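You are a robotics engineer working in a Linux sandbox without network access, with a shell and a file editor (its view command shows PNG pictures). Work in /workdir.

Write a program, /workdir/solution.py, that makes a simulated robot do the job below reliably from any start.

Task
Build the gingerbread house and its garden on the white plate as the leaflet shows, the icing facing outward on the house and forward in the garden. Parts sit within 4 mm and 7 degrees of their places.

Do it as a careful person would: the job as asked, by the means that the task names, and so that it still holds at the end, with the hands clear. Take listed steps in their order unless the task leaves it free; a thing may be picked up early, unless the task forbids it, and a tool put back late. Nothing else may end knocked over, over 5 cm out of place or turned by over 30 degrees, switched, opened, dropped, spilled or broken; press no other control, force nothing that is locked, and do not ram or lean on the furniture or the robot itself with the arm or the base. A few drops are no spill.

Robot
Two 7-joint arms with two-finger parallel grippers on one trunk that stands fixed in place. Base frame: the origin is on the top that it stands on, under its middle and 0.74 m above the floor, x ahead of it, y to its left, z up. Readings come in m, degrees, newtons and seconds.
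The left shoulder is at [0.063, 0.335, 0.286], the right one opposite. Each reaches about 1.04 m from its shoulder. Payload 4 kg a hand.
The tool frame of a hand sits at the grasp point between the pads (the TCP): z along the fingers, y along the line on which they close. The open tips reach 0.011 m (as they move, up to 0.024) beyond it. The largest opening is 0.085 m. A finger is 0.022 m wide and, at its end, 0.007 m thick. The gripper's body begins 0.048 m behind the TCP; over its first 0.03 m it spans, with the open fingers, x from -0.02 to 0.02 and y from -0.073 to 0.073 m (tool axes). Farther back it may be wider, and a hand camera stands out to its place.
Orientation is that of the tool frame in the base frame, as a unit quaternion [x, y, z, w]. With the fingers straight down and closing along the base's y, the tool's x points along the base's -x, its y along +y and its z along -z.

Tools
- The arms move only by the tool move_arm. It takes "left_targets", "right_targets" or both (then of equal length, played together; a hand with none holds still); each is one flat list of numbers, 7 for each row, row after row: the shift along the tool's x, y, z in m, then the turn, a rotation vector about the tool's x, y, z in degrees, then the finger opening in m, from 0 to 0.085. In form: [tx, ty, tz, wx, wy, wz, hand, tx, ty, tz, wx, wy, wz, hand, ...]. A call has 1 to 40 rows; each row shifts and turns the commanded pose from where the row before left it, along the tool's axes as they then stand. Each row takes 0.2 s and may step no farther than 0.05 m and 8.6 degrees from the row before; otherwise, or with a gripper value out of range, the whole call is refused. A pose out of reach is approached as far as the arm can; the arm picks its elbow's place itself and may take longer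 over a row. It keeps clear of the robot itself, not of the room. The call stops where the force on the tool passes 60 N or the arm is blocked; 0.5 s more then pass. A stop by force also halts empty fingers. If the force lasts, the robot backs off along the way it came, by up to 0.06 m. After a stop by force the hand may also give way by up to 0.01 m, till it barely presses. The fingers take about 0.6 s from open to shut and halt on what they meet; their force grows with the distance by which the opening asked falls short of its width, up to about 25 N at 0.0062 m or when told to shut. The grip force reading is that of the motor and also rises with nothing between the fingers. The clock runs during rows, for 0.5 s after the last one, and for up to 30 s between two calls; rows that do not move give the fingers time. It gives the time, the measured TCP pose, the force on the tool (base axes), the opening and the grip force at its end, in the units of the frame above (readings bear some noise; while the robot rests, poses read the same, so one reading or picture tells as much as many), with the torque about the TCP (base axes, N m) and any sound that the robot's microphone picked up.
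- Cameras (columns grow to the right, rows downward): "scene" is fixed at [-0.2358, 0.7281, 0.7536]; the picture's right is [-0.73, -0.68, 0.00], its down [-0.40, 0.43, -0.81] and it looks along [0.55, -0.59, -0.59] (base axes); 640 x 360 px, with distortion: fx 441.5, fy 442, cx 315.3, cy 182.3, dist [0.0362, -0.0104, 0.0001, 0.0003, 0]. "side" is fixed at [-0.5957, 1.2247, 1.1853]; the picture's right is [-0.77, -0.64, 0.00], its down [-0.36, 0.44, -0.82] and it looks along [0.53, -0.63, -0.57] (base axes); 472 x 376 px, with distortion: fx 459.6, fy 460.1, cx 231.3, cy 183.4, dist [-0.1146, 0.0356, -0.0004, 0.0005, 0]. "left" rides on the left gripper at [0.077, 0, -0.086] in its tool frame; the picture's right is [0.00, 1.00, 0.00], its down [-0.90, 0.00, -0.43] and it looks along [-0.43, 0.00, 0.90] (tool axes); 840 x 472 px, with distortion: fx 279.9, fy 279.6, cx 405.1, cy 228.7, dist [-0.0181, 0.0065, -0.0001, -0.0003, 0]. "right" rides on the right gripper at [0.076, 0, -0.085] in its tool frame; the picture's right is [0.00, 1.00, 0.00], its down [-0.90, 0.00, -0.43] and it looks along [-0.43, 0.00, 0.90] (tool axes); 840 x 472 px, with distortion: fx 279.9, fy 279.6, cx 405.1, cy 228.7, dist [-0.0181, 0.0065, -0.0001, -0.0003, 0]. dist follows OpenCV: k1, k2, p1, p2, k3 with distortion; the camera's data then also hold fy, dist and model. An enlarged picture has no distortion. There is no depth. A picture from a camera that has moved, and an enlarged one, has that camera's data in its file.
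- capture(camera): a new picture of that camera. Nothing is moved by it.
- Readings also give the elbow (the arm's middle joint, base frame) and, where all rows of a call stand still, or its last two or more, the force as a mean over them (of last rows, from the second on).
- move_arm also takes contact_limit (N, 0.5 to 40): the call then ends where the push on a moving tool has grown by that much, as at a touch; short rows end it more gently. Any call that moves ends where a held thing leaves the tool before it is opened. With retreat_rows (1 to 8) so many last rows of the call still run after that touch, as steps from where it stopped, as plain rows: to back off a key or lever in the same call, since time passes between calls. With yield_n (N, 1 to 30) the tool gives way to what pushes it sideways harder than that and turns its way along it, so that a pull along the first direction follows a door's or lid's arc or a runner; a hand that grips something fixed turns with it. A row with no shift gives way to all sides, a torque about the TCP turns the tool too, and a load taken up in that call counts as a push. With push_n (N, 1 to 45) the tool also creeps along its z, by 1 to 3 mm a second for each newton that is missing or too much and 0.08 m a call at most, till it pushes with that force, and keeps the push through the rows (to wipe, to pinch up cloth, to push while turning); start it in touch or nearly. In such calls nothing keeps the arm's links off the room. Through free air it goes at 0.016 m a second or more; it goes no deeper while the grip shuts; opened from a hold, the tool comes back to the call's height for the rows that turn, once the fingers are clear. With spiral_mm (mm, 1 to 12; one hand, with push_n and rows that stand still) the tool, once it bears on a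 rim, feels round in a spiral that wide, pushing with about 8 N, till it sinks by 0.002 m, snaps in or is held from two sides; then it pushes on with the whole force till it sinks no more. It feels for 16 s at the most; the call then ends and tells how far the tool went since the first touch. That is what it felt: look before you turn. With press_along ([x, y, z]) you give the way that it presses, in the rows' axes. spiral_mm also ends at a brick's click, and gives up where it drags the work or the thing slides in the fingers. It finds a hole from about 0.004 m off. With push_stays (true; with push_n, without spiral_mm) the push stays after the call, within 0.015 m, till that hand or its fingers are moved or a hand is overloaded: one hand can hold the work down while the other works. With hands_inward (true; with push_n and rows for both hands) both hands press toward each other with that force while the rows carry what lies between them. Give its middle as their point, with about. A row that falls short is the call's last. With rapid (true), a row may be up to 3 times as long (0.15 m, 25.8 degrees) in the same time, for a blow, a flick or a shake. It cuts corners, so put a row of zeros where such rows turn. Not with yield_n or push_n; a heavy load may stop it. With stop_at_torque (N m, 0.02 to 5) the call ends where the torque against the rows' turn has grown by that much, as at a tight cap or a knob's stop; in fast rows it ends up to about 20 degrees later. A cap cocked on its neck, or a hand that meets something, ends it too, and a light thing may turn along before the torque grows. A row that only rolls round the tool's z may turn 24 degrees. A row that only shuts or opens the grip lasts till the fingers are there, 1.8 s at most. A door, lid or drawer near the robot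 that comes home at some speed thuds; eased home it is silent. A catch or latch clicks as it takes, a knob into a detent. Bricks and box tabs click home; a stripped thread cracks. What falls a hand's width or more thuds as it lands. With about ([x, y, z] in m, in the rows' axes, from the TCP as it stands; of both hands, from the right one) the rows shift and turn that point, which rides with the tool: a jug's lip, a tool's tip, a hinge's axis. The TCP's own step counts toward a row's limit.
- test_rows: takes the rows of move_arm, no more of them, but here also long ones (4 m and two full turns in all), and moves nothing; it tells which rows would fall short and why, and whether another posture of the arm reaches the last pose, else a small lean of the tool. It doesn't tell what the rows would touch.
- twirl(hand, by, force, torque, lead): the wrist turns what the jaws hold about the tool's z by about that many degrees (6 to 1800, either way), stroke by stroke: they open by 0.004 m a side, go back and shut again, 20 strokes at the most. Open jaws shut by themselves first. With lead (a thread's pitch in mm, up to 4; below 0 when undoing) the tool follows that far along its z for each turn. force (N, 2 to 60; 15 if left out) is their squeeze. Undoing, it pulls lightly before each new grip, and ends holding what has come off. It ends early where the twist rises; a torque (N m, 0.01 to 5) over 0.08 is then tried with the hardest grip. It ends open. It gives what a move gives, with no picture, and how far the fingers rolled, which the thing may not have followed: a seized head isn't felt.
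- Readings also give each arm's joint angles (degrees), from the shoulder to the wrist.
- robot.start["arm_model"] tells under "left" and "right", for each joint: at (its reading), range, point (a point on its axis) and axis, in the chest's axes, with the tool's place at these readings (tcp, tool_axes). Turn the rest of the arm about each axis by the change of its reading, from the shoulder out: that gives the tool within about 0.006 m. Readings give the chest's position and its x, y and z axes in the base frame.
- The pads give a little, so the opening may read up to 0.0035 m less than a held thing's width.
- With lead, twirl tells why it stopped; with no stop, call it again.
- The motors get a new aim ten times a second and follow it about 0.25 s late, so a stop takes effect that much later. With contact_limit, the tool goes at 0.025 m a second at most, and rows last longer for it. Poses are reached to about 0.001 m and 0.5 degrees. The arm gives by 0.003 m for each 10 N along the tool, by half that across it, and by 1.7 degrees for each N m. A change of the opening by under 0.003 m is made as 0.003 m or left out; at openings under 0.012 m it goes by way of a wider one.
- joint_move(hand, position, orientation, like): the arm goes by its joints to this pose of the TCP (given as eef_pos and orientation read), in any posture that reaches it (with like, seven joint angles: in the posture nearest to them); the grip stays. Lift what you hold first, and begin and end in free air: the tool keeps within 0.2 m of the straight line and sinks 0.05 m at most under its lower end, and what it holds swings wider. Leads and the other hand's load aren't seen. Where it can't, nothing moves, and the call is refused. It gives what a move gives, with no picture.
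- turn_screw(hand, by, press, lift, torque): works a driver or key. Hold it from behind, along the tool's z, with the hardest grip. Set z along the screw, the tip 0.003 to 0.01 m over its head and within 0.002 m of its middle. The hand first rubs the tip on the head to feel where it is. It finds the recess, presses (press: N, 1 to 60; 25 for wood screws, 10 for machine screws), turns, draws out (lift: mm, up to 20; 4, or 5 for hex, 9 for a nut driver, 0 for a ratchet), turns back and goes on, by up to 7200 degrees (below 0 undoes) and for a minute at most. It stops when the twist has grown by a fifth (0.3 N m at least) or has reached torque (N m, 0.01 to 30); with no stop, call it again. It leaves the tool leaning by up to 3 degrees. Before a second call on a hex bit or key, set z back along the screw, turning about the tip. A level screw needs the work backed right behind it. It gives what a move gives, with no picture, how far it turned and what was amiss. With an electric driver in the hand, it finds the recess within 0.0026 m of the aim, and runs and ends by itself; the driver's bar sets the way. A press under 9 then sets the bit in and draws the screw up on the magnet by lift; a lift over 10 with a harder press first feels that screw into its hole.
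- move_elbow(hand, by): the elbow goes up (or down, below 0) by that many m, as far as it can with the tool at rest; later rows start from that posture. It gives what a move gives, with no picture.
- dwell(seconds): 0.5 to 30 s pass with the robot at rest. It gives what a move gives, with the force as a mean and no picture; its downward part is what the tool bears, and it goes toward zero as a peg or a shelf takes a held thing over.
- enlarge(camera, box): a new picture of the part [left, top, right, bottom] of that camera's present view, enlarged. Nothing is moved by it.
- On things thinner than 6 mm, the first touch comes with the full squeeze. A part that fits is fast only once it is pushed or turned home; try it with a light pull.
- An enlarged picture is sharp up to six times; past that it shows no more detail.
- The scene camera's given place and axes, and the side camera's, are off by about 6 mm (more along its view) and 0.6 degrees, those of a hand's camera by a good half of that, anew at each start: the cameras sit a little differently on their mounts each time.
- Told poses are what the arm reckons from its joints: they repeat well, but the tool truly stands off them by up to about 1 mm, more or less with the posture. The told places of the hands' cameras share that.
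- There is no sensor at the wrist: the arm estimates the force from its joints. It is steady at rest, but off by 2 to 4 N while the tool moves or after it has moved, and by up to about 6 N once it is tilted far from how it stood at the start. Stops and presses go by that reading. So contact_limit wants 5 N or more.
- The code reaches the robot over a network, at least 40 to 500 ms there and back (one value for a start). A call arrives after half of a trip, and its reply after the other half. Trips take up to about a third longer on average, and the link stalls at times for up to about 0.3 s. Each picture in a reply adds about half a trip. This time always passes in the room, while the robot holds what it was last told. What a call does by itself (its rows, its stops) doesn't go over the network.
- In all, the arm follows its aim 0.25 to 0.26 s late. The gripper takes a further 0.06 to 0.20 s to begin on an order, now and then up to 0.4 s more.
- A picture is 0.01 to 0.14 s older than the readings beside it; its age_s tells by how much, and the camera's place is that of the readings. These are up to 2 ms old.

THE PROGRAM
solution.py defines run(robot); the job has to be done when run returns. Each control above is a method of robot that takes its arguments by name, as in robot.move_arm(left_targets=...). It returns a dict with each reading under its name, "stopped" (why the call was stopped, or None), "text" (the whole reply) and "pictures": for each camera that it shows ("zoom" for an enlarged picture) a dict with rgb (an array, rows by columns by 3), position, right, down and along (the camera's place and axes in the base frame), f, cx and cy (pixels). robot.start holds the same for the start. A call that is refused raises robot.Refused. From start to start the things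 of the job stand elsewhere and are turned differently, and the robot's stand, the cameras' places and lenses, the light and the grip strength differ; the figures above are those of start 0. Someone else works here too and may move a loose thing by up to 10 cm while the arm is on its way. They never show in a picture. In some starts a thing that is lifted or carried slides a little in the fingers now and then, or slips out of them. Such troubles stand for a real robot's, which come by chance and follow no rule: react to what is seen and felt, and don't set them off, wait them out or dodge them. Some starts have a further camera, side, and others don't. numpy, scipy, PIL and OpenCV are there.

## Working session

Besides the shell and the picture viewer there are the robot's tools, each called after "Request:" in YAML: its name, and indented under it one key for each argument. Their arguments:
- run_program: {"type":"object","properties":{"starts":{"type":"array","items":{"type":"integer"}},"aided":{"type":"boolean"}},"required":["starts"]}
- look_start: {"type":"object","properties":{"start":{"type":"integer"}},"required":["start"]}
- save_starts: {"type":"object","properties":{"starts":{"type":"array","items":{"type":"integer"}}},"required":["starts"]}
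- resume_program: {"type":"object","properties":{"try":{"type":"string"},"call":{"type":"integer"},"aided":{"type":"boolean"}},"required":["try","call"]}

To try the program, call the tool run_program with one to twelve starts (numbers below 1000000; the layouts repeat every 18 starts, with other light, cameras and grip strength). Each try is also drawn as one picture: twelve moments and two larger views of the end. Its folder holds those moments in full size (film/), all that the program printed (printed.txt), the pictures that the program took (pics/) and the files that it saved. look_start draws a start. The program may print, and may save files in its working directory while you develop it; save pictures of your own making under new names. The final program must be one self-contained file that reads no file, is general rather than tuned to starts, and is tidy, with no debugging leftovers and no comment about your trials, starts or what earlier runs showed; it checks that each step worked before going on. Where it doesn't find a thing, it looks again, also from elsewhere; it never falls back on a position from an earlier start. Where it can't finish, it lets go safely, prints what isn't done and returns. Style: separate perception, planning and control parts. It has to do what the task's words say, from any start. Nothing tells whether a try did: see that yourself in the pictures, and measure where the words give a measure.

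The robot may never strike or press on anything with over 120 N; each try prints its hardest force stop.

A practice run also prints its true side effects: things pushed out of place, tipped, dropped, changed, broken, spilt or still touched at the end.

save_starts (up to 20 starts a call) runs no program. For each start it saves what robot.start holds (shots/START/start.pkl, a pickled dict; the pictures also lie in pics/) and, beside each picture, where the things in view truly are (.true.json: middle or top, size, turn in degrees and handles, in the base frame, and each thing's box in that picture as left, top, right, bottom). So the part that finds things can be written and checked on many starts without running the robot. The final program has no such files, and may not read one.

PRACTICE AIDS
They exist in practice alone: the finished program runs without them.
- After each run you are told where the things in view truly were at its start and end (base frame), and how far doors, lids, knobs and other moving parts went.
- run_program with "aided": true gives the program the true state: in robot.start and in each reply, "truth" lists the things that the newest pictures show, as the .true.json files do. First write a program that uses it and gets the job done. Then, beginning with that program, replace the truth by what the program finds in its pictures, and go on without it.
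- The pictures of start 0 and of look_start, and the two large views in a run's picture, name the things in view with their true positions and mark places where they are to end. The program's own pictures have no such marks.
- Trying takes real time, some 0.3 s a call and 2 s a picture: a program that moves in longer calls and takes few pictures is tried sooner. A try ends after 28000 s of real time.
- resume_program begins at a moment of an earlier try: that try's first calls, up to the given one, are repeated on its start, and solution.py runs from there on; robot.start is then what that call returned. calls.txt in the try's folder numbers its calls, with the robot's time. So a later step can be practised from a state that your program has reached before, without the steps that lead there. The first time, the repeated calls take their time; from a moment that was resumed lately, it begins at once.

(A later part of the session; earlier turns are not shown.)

Request:
run_program:
  starts: [66,67,68,69,70,71,72,73,74,75,76,77]

```text
start 66: the program ran to its end; ended at 1623 s after 835 calls; force stops 0; side effects: none; picture: runs/024_start66/film.png
truly, at the start (base frame, m): building plate middle [0.324, -0.04, 0.008], turned -98.0 degrees; door gable middle [0.368, 0.334, 0.063], turned -90.0 degrees; window gable middle [0.443, 0.334, 0.063], turned -90.0 degrees; side wall biscuit middle [0.299, 0.334, 0.037], turned -90.0 degrees; side wall biscuit middle [0.234, 0.334, 0.037], turned -90.0 degrees; biscuit tree middle [0.41, -0.264, 0.043], turned -87.0 degrees; biscuit tree middle [0.414, -0.349, 0.043], turned -87.0 degrees; gingerbread man middle [0.418, -0.434, 0.04], turned -87.0 degrees; biscuit fence middle [0.232, -0.277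, 0.026], turned -87.0 degrees; biscuit fence middle [0.316, -0.273, 0.026], turned -87.0 degrees; roof biscuit middle [0.411, 0.199, 0.016], turned -90.0 degrees; roof biscuit middle [0.267, 0.199, 0.016], turned -90.0 degrees; candy stick middle [0.284, -0.45, 0.021], turned -87.0 degrees; red lollipop middle [0.368, -0.377, 0.014], turned 72.0 degrees; yellow lollipop middle [0.246, -0.376, 0.042], turned -87.0 degrees; yellow t-shirt middle [0.589, -0.02, 0.04], its own corners (two of the hem, then the upper outer ends) [[0.508, -0.015, 0.007], [0.584, 0.003, 0.006], [0.605, -0.118, 0.006], [0.528, 0.053, 0.008]], the middle of its top edge [0.681, -0.073, 0.007], 17% lying open
truly, at the end (base frame, m): building plate middle [0.324, -0.04, 0.008], turned -98.0 degrees; door gable middle [0.305, -0.037, 0.063], turned -98.0 degrees; window gable middle [0.399, -0.051, 0.063], turned 82.0 degrees; side wall biscuit middle [0.359, 0.002, 0.037], turned 171.0 degrees; side wall biscuit middle [0.346, -0.09, 0.037], turned -8.0 degrees; biscuit tree middle [0.359, -0.142, 0.043], turned -98.0 degrees; biscuit tree middle [0.386, 0.048, 0.043], turned -98.0 degrees; gingerbread man middle [0.246, -0.028, 0.04], turned -98.0 degrees; biscuit fence middle [0.258, 0.043, 0.026], turned -98.0 degrees; biscuit fence middle [0.237, -0.101, 0.026], turned -98.0 degrees; roof biscuit middle [0.346, -0.081, 0.099], turned 82.0 degrees; roof biscuit middle [0.358, -0.006, 0.099], turned -98.0 degrees; candy stick middle [0.353, -0.044, 0.126], turned -98.0 degrees; red lollipop middle [0.322, 0.061, 0.042], turned -34.0 degrees; yellow lollipop middle [0.29, -0.134, 0.042], turned 131.0 degrees
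The house and its garden are built.

start 67: the program ran to its end; ended at 1507 s after 823 calls; force stops 0; side effects: none; picture: runs/024_start67/film.png
truly, at the start (base frame, m): building plate middle [0.271, -0.059, 0.008], turned 2.0 degrees; door gable middle [0.318, 0.334, 0.063], turned -90.0 degrees; window gable middle [0.393, 0.334, 0.063], turned -90.0 degrees; side wall biscuit middle [0.249, 0.334, 0.037], turned -90.0 degrees; side wall biscuit middle [0.184, 0.334, 0.037], turned -90.0 degrees; biscuit tree middle [0.382, -0.277, 0.043], turned -95.0 degrees; biscuit tree middle [0.374, -0.361, 0.043], turned -95.0 degrees; gingerbread man middle [0.367, -0.446, 0.04], turned -95.0 degrees; biscuit fence middle [0.204, -0.266, 0.026], turned -95.0 degrees; biscuit fence middle [0.288, -0.273, 0.026], turned -95.0 degrees; roof biscuit middle [0.361, 0.199, 0.016], turned -90.0 degrees; roof biscuit middle [0.217, 0.199, 0.016], turned -90.0 degrees; candy stick middle [0.233, -0.444, 0.021], turned -95.0 degrees; red lollipop middle [0.315, -0.345, 0.013], turned -119.0 degrees; yellow lollipop middle [0.205, -0.366, 0.042], turned -95.0 degrees; yellow t-shirt middle [0.539, -0.02, 0.04], its own corners (two of the hem, then the upper outer ends) [[0.458, -0.015, 0.007], [0.534, 0.003, 0.006], [0.555, -0.118, 0.006], [0.478, 0.053, 0.008]], the middle of its top edge [0.631, -0.073, 0.007], 17% lying open
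truly, at the end (base frame, m): building plate middle [0.271, -0.059, 0.008], turned 2.0 degrees; door gable middle [0.271, -0.078, 0.063], turned 2.0 degrees; window gable middle [0.268, 0.017, 0.063], turned -178.0 degrees; side wall biscuit middle [0.223, -0.032, 0.037], turned -88.0 degrees; side wall biscuit middle [0.316, -0.029, 0.037], turned 93.0 degrees; biscuit tree middle [0.172, -0.013, 0.043], turned 2.0 degrees; biscuit tree middle [0.365, -0.006, 0.043], turned 3.0 degrees; gingerbread man middle [0.273, -0.138, 0.04], turned 2.0 degrees; biscuit fence middle [0.201, -0.139, 0.026], turned 2.0 degrees; biscuit fence middle [0.347, -0.134, 0.026], turned 2.0 degrees; roof biscuit middle [0.307, -0.029, 0.099], turned -178.0 degrees; roof biscuit middle [0.231, -0.032, 0.099], turned 2.0 degrees; candy stick middle [0.269, -0.03, 0.126], turned 2.0 degrees; red lollipop middle [0.171, -0.084, 0.042], turned 134.0 degrees; yellow lollipop middle [0.37, -0.075, 0.042], turned -143.0 degrees; leaflet middle [0.552, 0.358, 0.133], turned -91.0 degrees
The house and its garden are built.

start 68: the program ran to its end; ended at 1492 s after 877 calls; force stops 0; side effects: none; picture: runs/024_start68/film.png
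truly, at the start (base frame, m): building plate middle [0.249, -0.051, 0.008], turned -90.0 degrees; door gable middle [0.368, 0.334, 0.063], turned -90.0 degrees; window gable middle [0.443, 0.334, 0.063], turned -90.0 degrees; side wall biscuit middle [0.299, 0.334, 0.037], turned -90.0 degrees; side wall biscuit middle [0.234, 0.334, 0.037], turned -90.0 degrees; biscuit tree middle [0.385, -0.26, 0.043], turned -90.0 degrees; biscuit tree middle [0.385, -0.345, 0.043], turned -90.0 degrees; gingerbread man middle [0.386, -0.43, 0.04], turned -90.0 degrees; biscuit fence middle [0.206, -0.266, 0.026], turned -90.0 degrees; biscuit fence middle [0.291, -0.265, 0.026], turned -90.0 degrees; roof biscuit middle [0.411, 0.199, 0.016], turned -90.0 degrees; roof biscuit middle [0.267, 0.199, 0.016], turned -90.0 degrees; candy stick middle [0.252, -0.44, 0.021], turned -90.0 degrees; red lollipop middle [0.351, -0.316, 0.013], turned -136.0 degrees; yellow lollipop middle [0.217, -0.366, 0.042], turned -90.0 degrees; yellow t-shirt middle [0.589, -0.02, 0.04], its own corners (two of the hem, then the upper outer ends) [[0.508, -0.015, 0.007], [0.584, 0.003, 0.006], [0.605, -0.118, 0.006], [0.528, 0.053, 0.008]], the middle of its top edge [0.681, -0.073, 0.007], 17% lying open
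truly, at the end (base frame, m): building plate middle [0.249, -0.051, 0.008], turned -90.0 degrees; door gable middle [0.229, -0.051, 0.063], turned -90.0 degrees; window gable middle [0.325, -0.052, 0.063], turned 90.0 degrees; side wall biscuit middle [0.277, -0.005, 0.037], turned 180.0 degrees; side wall biscuit middle [0.277, -0.098, 0.037], turned 0.0 degrees; biscuit tree middle [0.298, -0.147, 0.043], turned -90.0 degrees; biscuit tree middle [0.298, 0.045, 0.043], turned -91.0 degrees; gingerbread man middle [0.17, -0.051, 0.04], turned -90.0 degrees; biscuit fence middle [0.171, -0.124, 0.026], turned -90.0 degrees; biscuit fence middle [0.171, 0.021, 0.026], turned -90.0 degrees; roof biscuit middle [0.276, -0.09, 0.099], turned 90.0 degrees; roof biscuit middle [0.277, -0.013, 0.099], turned -90.0 degrees; candy stick middle [0.278, -0.051, 0.126], turned -90.0 degrees; red lollipop middle [0.229, 0.047, 0.042], turned 49.0 degrees; yellow lollipop middle [0.23, -0.147, 0.042], turned 124.0 degrees; leaflet middle [0.59, 0.36, 0.133], turned -90.0 degrees
Setback: the candy stick is not seen in the fingers
The house and its garden are built.

start 69: the program ran to its end; ended at 1270 s after 795 calls; force stops 0; side effects: none; picture: runs/024_start69/film.png
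truly, at the start (base frame, m): building plate middle [0.278, -0.076, 0.008], turned 12.0 degrees; door gable middle [0.368, 0.284, 0.063], turned -90.0 degrees; window gable middle [0.443, 0.284, 0.063], turned -90.0 degrees; side wall biscuit middle [0.299, 0.284, 0.037], turned -90.0 degrees; side wall biscuit middle [0.234, 0.284, 0.037], turned -90.0 degrees; biscuit tree middle [0.428, -0.313, 0.043], turned -88.0 degrees; biscuit tree middle [0.431, -0.398, 0.043], turned -88.0 degrees; gingerbread man middle [0.433, -0.483, 0.04], turned -88.0 degrees; biscuit fence middle [0.249, -0.324, 0.026], turned -88.0 degrees; biscuit fence middle [0.334, -0.321, 0.026], turned -88.0 degrees; roof biscuit middle [0.411, 0.149, 0.016], turned -90.0 degrees; roof biscuit middle [0.267, 0.149, 0.016], turned -90.0 degrees; candy stick middle [0.3, -0.497, 0.021], turned -88.0 degrees; red lollipop middle [0.388, -0.429, 0.014], turned 60.0 degrees; yellow lollipop middle [0.263, -0.424, 0.042], turned -88.0 degrees; yellow t-shirt middle [0.589, -0.07, 0.04], its own corners (two of the hem, then the upper outer ends) [[0.508, -0.065, 0.007], [0.584, -0.047, 0.006], [0.605, -0.168, 0.006], [0.528, 0.003, 0.008]], the middle of its top edge [0.681, -0.123, 0.007], 17% lying open
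truly, at the end (base frame, m): building plate middle [0.278, -0.076, 0.008], turned 12.0 degrees; door gable middle [0.282, -0.095, 0.063], turned 12.0 degrees; window gable middle [0.262, -0.001, 0.063], turned -168.0 degrees; side wall biscuit middle [0.227, -0.058, 0.037], turned -78.0 degrees; side wall biscuit middle [0.318, -0.038, 0.037], turned 102.0 degrees; biscuit tree middle [0.174, -0.048, 0.043], turned 12.0 degrees; biscuit tree middle [0.362, -0.008, 0.043], turned 12.0 degrees; gingerbread man middle [0.294, -0.153, 0.04], turned 12.0 degrees; biscuit fence middle [0.222, -0.167, 0.026], turned 12.0 degrees; biscuit fence middle [0.365, -0.137, 0.026], turned 12.0 degrees; roof biscuit middle [0.235, -0.056, 0.099], turned 12.0 degrees; roof biscuit middle [0.309, -0.04, 0.099], turned -168.0 degrees; candy stick middle [0.272, -0.047, 0.126], turned 12.0 degrees; red lollipop middle [0.183, -0.113, 0.042], turned 15.0 degrees; yellow lollipop middle [0.378, -0.075, 0.042], turned -25.0 degrees; blue biscuit tray middle [0.337, -0.401, 0.01], turned -88.0 degrees
The house and its garden are built.

start 70: the program ran to its end; ended at 1465 s after 814 calls; force stops 0; side effects: none; picture: runs/024_start70/film.png
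truly, at the start (base frame, m): building plate middle [0.266, 0.011, 0.008], turned -68.0 degrees; door gable middle [0.368, 0.384, 0.063], turned -90.0 degrees; window gable middle [0.443, 0.384, 0.063], turned -90.0 degrees; side wall biscuit middle [0.299, 0.384, 0.037], turned -90.0 degrees; side wall biscuit middle [0.234, 0.384, 0.037], turned -90.0 degrees; biscuit tree middle [0.399, -0.239, 0.043], turned -96.0 degrees; biscuit tree middle [0.391, -0.323, 0.043], turned -96.0 degrees; gingerbread man middle [0.382, -0.408, 0.04], turned -96.0 degrees; biscuit fence middle [0.221, -0.225, 0.026], turned -96.0 degrees; biscuit fence middle [0.306, -0.234, 0.026], turned -96.0 degrees; roof biscuit middle [0.411, 0.249, 0.016], turned -90.0 degrees; roof biscuit middle [0.267, 0.249, 0.016], turned -90.0 degrees; candy stick middle [0.248, -0.404, 0.021], turned -96.0 degrees; red lollipop middle [0.278, -0.371, 0.014], turned -91.0 degrees; yellow lollipop middle [0.221, -0.326, 0.042], turned -96.0 degrees; yellow t-shirt middle [0.589, 0.03, 0.04], its own corners (two of the hem, then the upper outer ends) [[0.508, 0.035, 0.007], [0.584, 0.053, 0.006], [0.605, -0.068, 0.006], [0.528, 0.103, 0.008]], the middle of its top edge [0.681, -0.023, 0.007], 17% lying open
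truly, at the end (base frame, m): building plate middle [0.266, 0.011, 0.008], turned -68.0 degrees; door gable middle [0.247, 0.004, 0.063], turned -68.0 degrees; window gable middle [0.336, 0.04, 0.063], turned 112.0 degrees; side wall biscuit middle [0.309, -0.021, 0.037], turned 22.0 degrees; side wall biscuit middle [0.275, 0.066, 0.037], turned -158.0 degrees; biscuit tree middle [0.275, 0.119, 0.043], turned -68.0 degrees; biscuit tree middle [0.346, -0.059, 0.043], turned -68.0 degrees; gingerbread man middle [0.192, -0.018, 0.04], turned -68.0 degrees; biscuit fence middle [0.221, -0.086, 0.026], turned -68.0 degrees; biscuit fence middle [0.167, 0.05, 0.026], turned -68.0 degrees; roof biscuit middle [0.306, -0.013, 0.099], turned 112.0 degrees; roof biscuit middle [0.277, 0.057, 0.099], turned -68.0 degrees; candy stick middle [0.292, 0.022, 0.126], turned 112.0 degrees; red lollipop middle [0.211, 0.095, 0.042], turned 12.0 degrees; yellow lollipop middle [0.283, -0.089, 0.042], turned -149.0 degrees; leaflet middle [0.601, 0.411, 0.133], turned -91.0 degrees
The house and its garden are built.

start 71: the program ran to its end; ended at 1284 s after 796 calls; force stops 0; side effects: none; picture: runs/024_start71/film.png
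truly, at the start (base frame, m): building plate middle [0.268, 0.017, 0.008], turned -23.0 degrees; door gable middle [0.368, 0.384, 0.063], turned -90.0 degrees; window gable middle [0.443, 0.384, 0.063], turned -90.0 degrees; side wall biscuit middle [0.299, 0.384, 0.037], turned -90.0 degrees; side wall biscuit middle [0.234, 0.384, 0.037], turned -90.0 degrees; biscuit tree middle [0.421, -0.221, 0.043], turned -93.0 degrees; biscuit tree middle [0.417, -0.306, 0.043], turned -93.0 degrees; gingerbread man middle [0.413, -0.391, 0.04], turned -93.0 degrees; biscuit fence middle [0.243, -0.218, 0.026], turned -93.0 degrees; biscuit fence middle [0.328, -0.222, 0.026], turned -93.0 degrees; roof biscuit middle [0.411, 0.249, 0.016], turned -90.0 degrees; roof biscuit middle [0.267, 0.249, 0.016], turned -90.0 degrees; candy stick middle [0.279, -0.395, 0.021], turned -93.0 degrees; red lollipop middle [0.3, -0.329, 0.014], turned -40.0 degrees; yellow lollipop middle [0.248, -0.318, 0.042], turned -93.0 degrees; yellow t-shirt middle [0.589, 0.03, 0.04], its own corners (two of the hem, then the upper outer ends) [[0.508, 0.035, 0.007], [0.584, 0.053, 0.006], [0.605, -0.068, 0.006], [0.528, 0.103, 0.008]], the middle of its top edge [0.681, -0.023, 0.007], 17% lying open
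truly, at the end (base frame, m): building plate middle [0.268, 0.017, 0.008], turned -23.0 degrees; door gable middle [0.26, -0.001, 0.063], turned -24.0 degrees; window gable middle [0.298, 0.086, 0.063], turned 157.0 degrees; side wall biscuit middle [0.322, 0.024, 0.037], turned 67.0 degrees; side wall biscuit middle [0.237, 0.061, 0.037], turned -113.0 degrees; biscuit tree middle [0.199, 0.099, 0.043], turned -23.0 degrees; biscuit tree middle [0.376, 0.023, 0.043], turned -24.0 degrees; gingerbread man middle [0.236, -0.056, 0.04], turned -24.0 degrees; biscuit fence middle [0.304, -0.084, 0.026], turned -24.0 degrees; biscuit fence middle [0.17, -0.025, 0.026], turned -23.0 degrees; roof biscuit middle [0.244, 0.058, 0.099], turned -24.0 degrees; roof biscuit middle [0.314, 0.027, 0.099], turned 156.0 degrees; candy stick middle [0.279, 0.043, 0.126], turned -24.0 degrees; red lollipop middle [0.173, 0.036, 0.042], turned 168.0 degrees; yellow lollipop middle [0.35, -0.041, 0.042], turned -35.0 degrees; leaflet middle [0.59, 0.41, 0.133], turned -90.0 degrees
The house and its garden are built.

start 72: the program ran to its end; ended at 1318 s after 773 calls; force stops 0; side effects: none; picture: runs/024_start72/film.png
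truly, at the start (base frame, m): building plate middle [0.184, -0.012, 0.008], turned -90.0 degrees; door gable middle [0.318, 0.384, 0.063], turned -90.0 degrees; window gable middle [0.393, 0.384, 0.063], turned -90.0 degrees; side wall biscuit middle [0.249, 0.384, 0.037], turned -90.0 degrees; side wall biscuit middle [0.184, 0.384, 0.037], turned -90.0 degrees; biscuit tree middle [0.373, -0.221, 0.043], turned -90.0 degrees; biscuit tree middle [0.373, -0.306, 0.043], turned -90.0 degrees; gingerbread man middle [0.374, -0.391, 0.04], turned -90.0 degrees; biscuit fence middle [0.194, -0.227, 0.026], turned -90.0 degrees; biscuit fence middle [0.279, -0.227, 0.026], turned -90.0 degrees; roof biscuit middle [0.361, 0.249, 0.016], turned -90.0 degrees; roof biscuit middle [0.217, 0.249, 0.016], turned -90.0 degrees; candy stick middle [0.24, -0.402, 0.021], turned -90.0 degrees; red lollipop middle [0.336, -0.347, 0.014], turned 131.0 degrees; yellow lollipop middle [0.205, -0.327, 0.042], turned -90.0 degrees; yellow t-shirt middle [0.539, 0.03, 0.04], its own corners (two of the hem, then the upper outer ends) [[0.458, 0.035, 0.007], [0.534, 0.053, 0.006], [0.555, -0.068, 0.006], [0.478, 0.103, 0.008]], the middle of its top edge [0.631, -0.023, 0.007], 17% lying open
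truly, at the end (base frame, m): building plate middle [0.184, -0.012, 0.008], turned -90.0 degrees; door gable middle [0.164, -0.012, 0.063], turned -90.0 degrees; window gable middle [0.26, -0.013, 0.063], turned 90.0 degrees; side wall biscuit middle [0.212, -0.059, 0.037], turned 0.0 degrees; side wall biscuit middle [0.213, 0.034, 0.037], turned 180.0 degrees; biscuit tree middle [0.234, 0.084, 0.043], turned -90.0 degrees; biscuit tree middle [0.232, -0.109, 0.043], turned -91.0 degrees; gingerbread man middle [0.105, -0.012, 0.04], turned -89.0 degrees; biscuit fence middle [0.106, -0.085, 0.026], turned -91.0 degrees; biscuit fence middle [0.107, 0.062, 0.026], turned -90.0 degrees; roof biscuit middle [0.212, -0.051, 0.099], turned 90.0 degrees; roof biscuit middle [0.213, 0.026, 0.099], turned -90.0 degrees; candy stick middle [0.212, -0.012, 0.126], turned -90.0 degrees; red lollipop middle [0.165, 0.086, 0.042], turned -177.0 degrees; yellow lollipop middle [0.164, -0.11, 0.042], turned -175.0 degrees; leaflet middle [0.54, 0.41, 0.133], turned -90.0 degrees
The house and its garden are built.

start 73: the program ran to its end; ended at 1285 s after 793 calls; force stops 0; side effects: none; picture: runs/024_start73/film.png
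truly, at the start (base frame, m): building plate middle [0.283, -0.033, 0.008], turned -180.0 degrees; door gable middle [0.368, 0.334, 0.063], turned -90.0 degrees; window gable middle [0.443, 0.334, 0.063], turned -90.0 degrees; side wall biscuit middle [0.299, 0.334, 0.037], turned -90.0 degrees; side wall biscuit middle [0.234, 0.334, 0.037], turned -90.0 degrees; biscuit tree middle [0.423, -0.257, 0.043], turned -85.0 degrees; biscuit tree middle [0.43, -0.342, 0.043], turned -85.0 degrees; gingerbread man middle [0.437, -0.427, 0.04], turned -85.0 degrees; biscuit fence middle [0.245, -0.277, 0.026], turned -85.0 degrees; biscuit fence middle [0.33, -0.27, 0.026], turned -85.0 degrees; roof biscuit middle [0.411, 0.199, 0.016], turned -90.0 degrees; roof biscuit middle [0.267, 0.199, 0.016], turned -90.0 degrees; candy stick middle [0.305, -0.448, 0.021], turned -85.0 degrees; red lollipop middle [0.314, -0.408, 0.014], turned 141.0 degrees; yellow lollipop middle [0.263, -0.376, 0.042], turned -85.0 degrees; yellow t-shirt middle [0.589, -0.02, 0.04], its own corners (two of the hem, then the upper outer ends) [[0.508, -0.015, 0.007], [0.584, 0.003, 0.006], [0.605, -0.118, 0.006], [0.528, 0.053, 0.008]], the middle of its top edge [0.681, -0.073, 0.007], 17% lying open
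truly, at the end (base frame, m): building plate middle [0.283, -0.033, 0.008], turned -180.0 degrees; door gable middle [0.283, -0.013, 0.063], turned -180.0 degrees; window gable middle [0.283, -0.109, 0.063], turned 0.0 degrees; side wall biscuit middle [0.329, -0.061, 0.037], turned 90.0 degrees; side wall biscuit middle [0.236, -0.061, 0.037], turned -90.0 degrees; biscuit tree middle [0.187, -0.082, 0.043], turned 180.0 degrees; biscuit tree middle [0.379, -0.081, 0.043], turned -180.0 degrees; gingerbread man middle [0.283, 0.047, 0.04], turned -179.0 degrees; biscuit fence middle [0.356, 0.045, 0.026], turned 180.0 degrees; biscuit fence middle [0.209, 0.045, 0.026], turned -180.0 degrees; roof biscuit middle [0.321, -0.06, 0.099], turned -180.0 degrees; roof biscuit middle [0.245, -0.061, 0.099], turned 0.0 degrees; candy stick middle [0.283, -0.061, 0.126], turned 0.0 degrees; red lollipop middle [0.384, -0.012, 0.042], turned 103.0 degrees; yellow lollipop middle [0.184, -0.011, 0.042], turned 40.0 degrees; leaflet middle [0.59, 0.36, 0.133], turned -90.0 degrees
Setback: the plate is not where it was
The house and its garden are built.

start 74: the program ran to its end; ended at 1442 s after 758 calls; force stops 0; side effects: none; picture: runs/024_start74/film.png
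truly, at the start (base frame, m): building plate middle [0.262, -0.007, 0.008], turned -86.0 degrees; door gable middle [0.368, 0.384, 0.063], turned -90.0 degrees; window gable middle [0.443, 0.384, 0.063], turned -90.0 degrees; side wall biscuit middle [0.299, 0.384, 0.037], turned -90.0 degrees; side wall biscuit middle [0.234, 0.384, 0.037], turned -90.0 degrees; biscuit tree middle [0.408, -0.244, 0.043], turned -98.0 degrees; biscuit tree middle [0.395, -0.328, 0.043], turned -98.0 degrees; gingerbread man middle [0.383, -0.413, 0.04], turned -98.0 degrees; biscuit fence middle [0.23, -0.223, 0.026], turned -98.0 degrees; biscuit fence middle [0.314, -0.236, 0.026], turned -98.0 degrees; roof biscuit middle [0.411, 0.249, 0.016], turned -90.0 degrees; roof biscuit middle [0.267, 0.249, 0.016], turned -90.0 degrees; candy stick middle [0.249, -0.403, 0.021], turned -98.0 degrees; red lollipop middle [0.258, -0.36, 0.014], turned 82.0 degrees; yellow lollipop middle [0.225, -0.323, 0.042], turned -98.0 degrees; yellow t-shirt middle [0.589, 0.03, 0.04], its own corners (two of the hem, then the upper outer ends) [[0.508, 0.035, 0.007], [0.584, 0.053, 0.006], [0.605, -0.068, 0.006], [0.528, 0.103, 0.008]], the middle of its top edge [0.681, -0.023, 0.007], 17% lying open
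truly, at the end (base frame, m): building plate middle [0.262, -0.007, 0.008], turned -86.0 degrees; door gable middle [0.242, -0.008, 0.063], turned -86.0 degrees; window gable middle [0.337, -0.002, 0.063], turned 94.0 degrees; side wall biscuit middle [0.293, -0.051, 0.037], turned 4.0 degrees; side wall biscuit middle [0.287, 0.042, 0.037], turned -176.0 degrees; biscuit tree middle [0.304, 0.092, 0.043], turned -86.0 degrees; biscuit tree middle [0.317, -0.099, 0.043], turned -86.0 degrees; gingerbread man middle [0.183, -0.011, 0.04], turned -86.0 degrees; biscuit fence middle [0.189, -0.085, 0.026], turned -86.0 degrees; biscuit fence middle [0.179, 0.061, 0.026], turned -86.0 degrees; roof biscuit middle [0.292, -0.043, 0.099], turned 93.0 degrees; roof biscuit middle [0.287, 0.033, 0.099], turned -87.0 degrees; candy stick middle [0.29, -0.005, 0.126], turned -87.0 degrees; red lollipop middle [0.236, 0.09, 0.042], turned -14.0 degrees; yellow lollipop middle [0.247, -0.108, 0.042], turned -110.0 degrees; leaflet middle [0.594, 0.413, 0.133], turned -91.0 degrees
The house and its garden are built.

start 75: the program ran to its end; ended at 1201 s after 768 calls; force stops 0; side effects: none; picture: runs/024_start75/film.png
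truly, at the start (base frame, m): building plate middle [0.268, 0.02, 0.008], turned 7.0 degrees; door gable middle [0.368, 0.384, 0.063], turned -90.0 degrees; window gable middle [0.443, 0.384, 0.063], turned -90.0 degrees; side wall biscuit middle [0.299, 0.384, 0.037], turned -90.0 degrees; side wall biscuit middle [0.234, 0.384, 0.037], turned -90.0 degrees; biscuit tree middle [0.405, -0.252, 0.043], turned -98.0 degrees; biscuit tree middle [0.393, -0.336, 0.043], turned -98.0 degrees; gingerbread man middle [0.382, -0.421, 0.04], turned -98.0 degrees; biscuit fence middle [0.227, -0.233, 0.026], turned -98.0 degrees; biscuit fence middle [0.312, -0.244, 0.026], turned -98.0 degrees; roof biscuit middle [0.411, 0.249, 0.016], turned -90.0 degrees; roof biscuit middle [0.267, 0.249, 0.016], turned -90.0 degrees; candy stick middle [0.248, -0.412, 0.021], turned -98.0 degrees; red lollipop middle [0.276, -0.369, 0.014], turned -17.0 degrees; yellow lollipop middle [0.224, -0.333, 0.042], turned -98.0 degrees; yellow t-shirt middle [0.589, 0.03, 0.04], its own corners (two of the hem, then the upper outer ends) [[0.508, 0.035, 0.007], [0.584, 0.053, 0.006], [0.605, -0.068, 0.006], [0.528, 0.103, 0.008]], the middle of its top edge [0.681, -0.023, 0.007], 17% lying open
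truly, at the end (base frame, m): building plate middle [0.268, 0.02, 0.008], turned 7.0 degrees; door gable middle [0.27, 0.001, 0.063], turned 6.0 degrees; window gable middle [0.26, 0.096, 0.063], turned -173.0 degrees; side wall biscuit middle [0.311, 0.054, 0.037], turned 97.0 degrees; side wall biscuit middle [0.219, 0.043, 0.037], turned -83.0 degrees; biscuit tree middle [0.167, 0.058, 0.043], turned 6.0 degrees; biscuit tree middle [0.358, 0.08, 0.043], turned 6.0 degrees; gingerbread man middle [0.278, -0.058, 0.04], turned 6.0 degrees; biscuit fence middle [0.205, -0.066, 0.026], turned 7.0 degrees; biscuit fence middle [0.35, -0.049, 0.026], turned 6.0 degrees; roof biscuit middle [0.303, 0.053, 0.099], turned -173.0 degrees; roof biscuit middle [0.227, 0.044, 0.099], turned -173.0 degrees; candy stick middle [0.265, 0.049, 0.126], turned 6.0 degrees; red lollipop middle [0.174, -0.011, 0.042], turned -162.0 degrees; yellow lollipop middle [0.368, 0.012, 0.042], turned -118.0 degrees; leaflet middle [0.601, 0.413, 0.133], turned -91.0 degrees
The house and its garden are built.

start 76: the program ran to its end; ended at 1989 s after 938 calls; force stops 0; side effects: none; picture: runs/024_start76/film.png
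truly, at the start (base frame, m): building plate middle [0.309, -0.017, 0.008], turned -87.0 degrees; door gable middle [0.368, 0.384, 0.063], turned -90.0 degrees; window gable middle [0.443, 0.384, 0.063], turned -90.0 degrees; side wall biscuit middle [0.299, 0.384, 0.037], turned -90.0 degrees; side wall biscuit middle [0.234, 0.384, 0.037], turned -90.0 degrees; biscuit tree middle [0.394, -0.231, 0.043], turned -91.0 degrees; biscuit tree middle [0.393, -0.316, 0.043], turned -91.0 degrees; gingerbread man middle [0.393, -0.401, 0.04], turned -91.0 degrees; biscuit fence middle [0.215, -0.234, 0.026], turned -91.0 degrees; biscuit fence middle [0.3, -0.235, 0.026], turned -91.0 degrees; roof biscuit middle [0.411, 0.249, 0.016], turned -90.0 degrees; roof biscuit middle [0.267, 0.249, 0.016], turned -90.0 degrees; candy stick middle [0.259, -0.409, 0.021], turned -91.0 degrees; red lollipop middle [0.331, -0.34, 0.014], turned -19.0 degrees; yellow lollipop middle [0.224, -0.334, 0.042], turned -91.0 degrees; yellow t-shirt middle [0.589, 0.03, 0.04], its own corners (two of the hem, then the upper outer ends) [[0.508, 0.035, 0.007], [0.584, 0.053, 0.006], [0.605, -0.068, 0.006], [0.528, 0.103, 0.008]], the middle of its top edge [0.681, -0.023, 0.007], 17% lying open
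truly, at the end (base frame, m): building plate middle [0.309, -0.017, 0.008], turned -87.0 degrees; door gable middle [0.289, -0.018, 0.063], turned -87.0 degrees; window gable middle [0.385, -0.014, 0.063], turned 93.0 degrees; side wall biscuit middle [0.339, -0.063, 0.037], turned 3.0 degrees; side wall biscuit middle [0.335, 0.031, 0.037], turned -177.0 degrees; biscuit tree middle [0.353, 0.081, 0.043], turned -87.0 degrees; biscuit tree middle [0.362, -0.111, 0.043], turned -88.0 degrees; gingerbread man middle [0.23, -0.021, 0.04], turned -87.0 degrees; biscuit fence middle [0.235, -0.094, 0.026], turned -88.0 degrees; biscuit fence middle [0.228, 0.052, 0.026], turned -88.0 degrees; roof biscuit middle [0.335, 0.022, 0.099], turned -87.0 degrees; roof biscuit middle [0.339, -0.054, 0.099], turned 93.0 degrees; candy stick middle [0.339, -0.016, 0.126], turned -87.0 degrees; red lollipop middle [0.286, 0.082, 0.042], turned 164.0 degrees; yellow lollipop middle [0.294, -0.119, 0.042], turned 156.0 degrees; leaflet middle [0.59, 0.41, 0.133], turned -90.0 degrees
Setback: the candy stick is not seen in the fingers
Setback: the candy stick is not seen in the fingers
The house and its garden are built.

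start 77: the program ran to its end; ended at 1380 s after 887 calls; force stops 0; side effects: none; picture: runs/024_start77/film.png
truly, at the start (base frame, m): building plate middle [0.317, 0.014, 0.008], turned -91.0 degrees; door gable middle [0.368, 0.384, 0.063], turned -90.0 degrees; window gable middle [0.443, 0.384, 0.063], turned -90.0 degrees; side wall biscuit middle [0.299, 0.384, 0.037], turned -90.0 degrees; side wall biscuit middle [0.234, 0.384, 0.037], turned -90.0 degrees; biscuit tree middle [0.419, -0.261, 0.043], turned -103.0 degrees; biscuit tree middle [0.4, -0.343, 0.043], turned -103.0 degrees; gingerbread man middle [0.382, -0.426, 0.04], turned -103.0 degrees; biscuit fence middle [0.243, -0.226, 0.026], turned -103.0 degrees; biscuit fence middle [0.326, -0.245, 0.026], turned -103.0 degrees; roof biscuit middle [0.411, 0.249, 0.016], turned -90.0 degrees; roof biscuit middle [0.267, 0.249, 0.016], turned -90.0 degrees; candy stick middle [0.249, -0.407, 0.021], turned -103.0 degrees; red lollipop middle [0.287, -0.263, 0.014], turned 24.0 degrees; yellow lollipop middle [0.231, -0.326, 0.042], turned -103.0 degrees; blue biscuit tray middle [0.309, -0.323, 0.01], turned -103.0 degrees
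truly, at the end (base frame, m): building plate middle [0.317, 0.014, 0.008], turned -91.0 degrees; door gable middle [0.297, 0.014, 0.063], turned -91.0 degrees; window gable middle [0.393, 0.012, 0.063], turned 89.0 degrees; side wall biscuit middle [0.344, -0.034, 0.037], turned -1.0 degrees; side wall biscuit middle [0.346, 0.06, 0.037], turned 179.0 degrees; biscuit tree middle [0.366, 0.108, 0.043], turned -91.0 degrees; biscuit tree middle [0.364, -0.083, 0.043], turned -90.0 degrees; gingerbread man middle [0.238, 0.014, 0.04], turned -90.0 degrees; biscuit fence middle [0.238, -0.059, 0.026], turned -91.0 degrees; biscuit fence middle [0.24, 0.087, 0.026], turned -90.0 degrees; roof biscuit middle [0.345, 0.051, 0.099], turned -91.0 degrees; roof biscuit middle [0.344, -0.025, 0.099], turned 89.0 degrees; candy stick middle [0.344, 0.013, 0.126], turned -91.0 degrees; red lollipop middle [0.298, 0.111, 0.042], turned 85.0 degrees; yellow lollipop middle [0.294, -0.086, 0.042], turned -148.0 degrees; leaflet middle [0.59, 0.41, 0.133], turned -90.0 degrees
Setback: the candy stick is not seen in the fingers
The house and its garden are built.
```

```bash
cd /workdir && cp -r src src_024 && ls runs/024_start66 | grep -v '^k[0-9]' | head -20; cat dev/seat.py; cat dev/stats.py; python3 dev/contact.py '/workdir/runs/024_*/log.txt'
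```

```text
calls.txt
film
film.png
log.txt
pics
printed.txt
solution.py
state01_c95.pkl
state02_c144.pkl
state03_c209.pkl
state04_c278.pkl
state05_c328.pkl
state06_c390.pkl
state07_c432.pkl
state08_c476.pkl
state09_c524.pkl
state10_c574.pkl
state10_c616.pkl
state11_c678.pkl
state12_c724.pkl
import sys,re,glob,pickle,numpy as np
np.set_printoptions(suppress=True,precision=2,linewidth=170)
rows={}
for d in sys.argv[1:]:
    L=open(d+'/log.txt').read().split('\n'); last=None; ks=[]
    for l in L:
        if '] ==' in l: name=l.split('== ')[1].split(' by ')[0]; last=None; ent=0
        if '> k' in l and '_put' in l: ks.append(l.split()[-1])
        if 'part q' in l: last=(np.array(re.findall(r'from seat \[(.*)\]',l)[0].split(),float),ks[-2:])
        if 'inspect' in l: last=None
        if 'STATE' in l and last is not None:
            e=[]
            for k in last[1]:
                p=pickle.load(open(f'{d}/{k}.pkl','rb')); T=np.linalg.inv(p['items'][0][1])@p['pose']; e.append(np.degrees(np.arctan2(T[1,3],T[0,3])))
            rows.setdefault(name,[]).append(np.r_[last[0],e,int(d.split('start')[1])])
if __name__=='__main__':
  for n,r in rows.items():
    r=np.array(r); print(n,len(r),'mean',r[:,:6].mean(0),'sd',r[:,:6].std(0))
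    if 'gable' in n: print(r[:,[0,1,2,6,7,8]].T)
import sys,re,numpy as np
np.set_printoptions(suppress=True,precision=1,linewidth=170)
tries={}; big=[]
for d in sys.argv[1:]:
    first=False; n=0; s=d.split('start')[1]
    for l in open(d+'/log.txt'):
        if '] ==' in l: name=l.split('== ')[1].split(' by ')[0]; first=True; n=0
        if 'part q' in l and first:
            first=False; v=np.array(re.findall(r'\] \[([^\]\(]*)\] from',l)[0].split(),float)
            if np.abs(v[:3]).max()>3.5 or np.abs(v[3:]).max()>3: big.append((s,name,'slide',v))
        if 'pick look' in l:
            v=np.array(re.findall(r'\d \[([^\]]*)\]',l)[-1].split(),float)
            if np.abs(v).max()>3.5: big.append((s,name,'moved',v))
        if re.search(r'\] +(enter )',l) and ('enter' in l or 'h ' in l and 'ENTERLOG' not in sys.argv): n+=1
        if 'STATE' in l or 'TROUBLE' in l:
            if n: tries.setdefault(name,[]).append(n); n=0
for k,v in tries.items(): print(k,''.join(map(str,v)))
for b in big: print(*b)
154
rows lag <.3 <.6 <.9 <1.2 more; cols push <1 <2 <3 more: in/pivot/blocked
[' 61/ 1/ 0', ' 14/ 1/ 0', '  2/ 0/ 0', '  0/ 0/ 0']
[' 21/ 1/ 0', '  6/ 4/ 0', '  0/ 0/ 0', '  0/ 0/ 1']
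['  5/ 1/ 0', '  0/ 1/ 0', '  0/ 0/ 4', '  0/ 0/ 2']
['  0/ 0/ 0', '  0/ 0/ 2', '  0/ 0/ 5', '  0/ 0/ 2']
['  0/ 0/ 1', '  0/ 0/ 5', '  0/ 0/ 4', '  0/ 0/10']
tree 29 ok 0.83 sd [0.43 0.38 0.57 0.17 0.18 0.17] ok if |y|<.25: 0.92 |y|>.5: 0.40 |x|<.25 0.83 |x|>.5 0.57 mean in [0.08 0.01] out [-0.46  0.35]
fence 33 ok 0.76 sd [0.37 0.3  0.47 0.17 0.18 0.15] ok if |y|<.25: 0.68 |y|>.5: 1.00 |x|<.25 0.86 |x|>.5 0.40 mean in [0.06 0.04] out [ 0.07 -0.09]
side wall 30 ok 0.80 sd [0.35 0.26 0.43 0.14 0.2  0.18] ok if |y|<.25: 0.77 |y|>.5: 1.00 |x|<.25 0.88 |x|>.5 0.80 mean in [-0.1  -0.02] out [-0.18 -0.03]
window gable 28 ok 0.43 sd [0.4  0.51 0.67 0.19 0.17 0.16] ok if |y|<.25: 0.70 |y|>.5: 0.17 |x|<.25 0.43 |x|>.5 0.33 mean in [-0.06  0.05] out [-0.17  0.07]
door gable 19 ok 0.63 sd [0.34 0.46 0.58 0.17 0.15 0.18] ok if |y|<.25: 0.40 |y|>.5: 0.40 |x|<.25 0.44 |x|>.5 1.00 mean in [0.16 0.07] out [ 0.17 -0.27]
gingerbread man 15 ok 0.80 sd [0.39 0.43 0.65 0.15 0.17 0.18] ok if |y|<.25: 0.88 |y|>.5: 0.33 |x|<.25 0.75 |x|>.5 0.67 mean in [0.04 0.02] out [-0.16  0.59]
```

```bash
cd /workdir && python3 dev/stats.py runs/024_start* 2>&1 | tail -60; grep -n -B14 TROUBLE runs/024_start68/log.txt runs/024_start73/log.txt | cut -c1-220
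```

```text
window gable 251211151324
side wall 13111211112121121111111
door gable 311411111311
roof 121111111111111111111111
candy stick 115111111115
tree 111221112111111221111111
yellow lollipop 111111111111
red lollipop 112111111111
fence 1111111111151211111111123
gingerbread man 112122111111
67 yellow lollipop slide [-0.4 -0.3 -0.1 -2.6  4.2 -0.1]
69 yellow lollipop slide [ 3.4 -2.3  0.6 -5.8  1.3  0.3]
71 yellow lollipop slide [ 0.2  0.1 -0.1  4.6 -3.7  0.7]
71 red lollipop moved [-1.1 -5.5  2.7 -5.7  1.6  0.9]
72 yellow lollipop moved [  0.1  -0.3   0.    0.    0.  -10.7]
72 yellow lollipop slide [ 0.4  0.2  0.3 -5.3 -3.2  0.1]
73 yellow lollipop slide [-0.7 -1.5  1.   1.5  4.4  0.2]
73 fence moved [ 1.8 -2.4 -0.  -0.  -0.   4.5]
74 yellow lollipop slide [ 1.1  0.6  0.5  4.7  2.4 -0.5]
75 red lollipop moved [ 0.1 -5.8  0.1  1.4 -0.  -0.2]
76 yellow lollipop slide [-0.8  0.4  0.4  5.7 -3.   0.3]
77 yellow lollipop slide [-1.  -1.8  1.1 -4.4  3.5 -0.1]
runs/024_start68/log.txt-399-[ 671 c393]    plate q 0.98 n 195 [ 0.17  0.18  0.21  0.01 -0.01 -0.02]
runs/024_start68/log.txt-400-[ 671 c394]    plate q 0.00 n 0 [-0.  0.  0.  0. -0. -0.]
runs/024_start68/log.txt-401-[ 671 c394]    > k117_put
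runs/024_start68/log.txt-402-[ 671 c394]    > k118_put
runs/024_start68/log.txt-403-[ 671 c394]    part q 0.64 [(115, 147), (70, 143)] [ 2.2  -0.45  4.83 -0.08 -0.49 -0.01] from seat [ 2.53 -0.98  9.11 -0.34 -0.4   0.24]
runs/024_start68/log.txt-404-[ 671 c394]   enter rise 4.9 far 6.0
runs/024_start68/log.txt-405-[ 674 c397]    plate q 0.98 n 188 [-0.44 -0.19 -0.19  0.01  0.02 -0.01]
runs/024_start68/log.txt-406-[ 674 c398]    plate q 0.00 n 0 [-0.  0.  0.  0. -0. -0.]
runs/024_start68/log.txt-407-[ 677 c399]   watcher True [-0.    0.23  0.12]
runs/024_start68/log.txt-408-[ 677 c400]    plate q 1.00 n 60 [ 0.19 -0.51  0.26 -0.01 -0.01 -0.08]
runs/024_start68/log.txt-409-[ 677 c400]    > k119_put
runs/024_start68/log.txt-410-[ 677 c400]    > k120_put
runs/024_start68/log.txt-411-[ 677 c400]    > k121_put
runs/024_start68/log.txt-412-[ 677 c400]    part q 0.29 [(72, 148), (49, 146), (5, 146)] [-0.17 -0.08 -1.17 -0.05 -0.54 -0.19] from seat [-0.38  0.43 10.05  0.1  -0.1  -0.09]
runs/024_start68/log.txt:413:[ 677 c400] TROUBLE the candy stick is not seen in the fingers
--
runs/024_start73/log.txt-182-[ 333 c188]    > k059_pick
runs/024_start73/log.txt-183-[ 333 c188]   pick look q 1.00 n 146 [-1.03  0.17 -0.01  0.1   0.01  0.08]
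runs/024_start73/log.txt-184-[ 335 c190]    > k060_pick
runs/024_start73/log.txt-185-[ 335 c190]   pick look q 1.00 n 146 [ 0.21 -0.27 -0.   -0.04 -0.01 -0.03]
runs/024_start73/log.txt-186-[ 338 c192]   at grasp [-0.07  0.29  0.4  -0.04 -0.06  0.  ]
runs/024_start73/log.txt-187-[ 339 c193]    grip 8.2 -> 7.6 0.0 N
runs/024_start73/log.txt-188-[ 341 c194]    grip 6.7 -> 7.2 0.1 N
runs/024_start73/log.txt-189-[ 343 c195]    grip 6.3 -> 7.2 1.1 N
runs/024_start73/log.txt-190-[ 345 c196]    grip 6.3 -> 7.2 3.2 N
runs/024_start73/log.txt-191-[ 349 c198]   lifted gap 6.8 force 2.3
runs/024_start73/log.txt-192-[ 366 c203]   watcher True [0.21 0.06 0.25]
runs/024_start73/log.txt-193-[ 366 c204]    plate q 0.99 n 151 [-0.44 -0.36 -0.4   0.02  0.03  0.  ]
runs/024_start73/log.txt-194-[ 366 c205]    plate q 0.46 n 35 [ 0.41  0.01  0.28 -0.   -0.02  0.01]
runs/024_start73/log.txt-195-[ 366 c205]    > k061_lost
runs/024_start73/log.txt:196:[ 366 c205] TROUBLE the plate is not where it was
```

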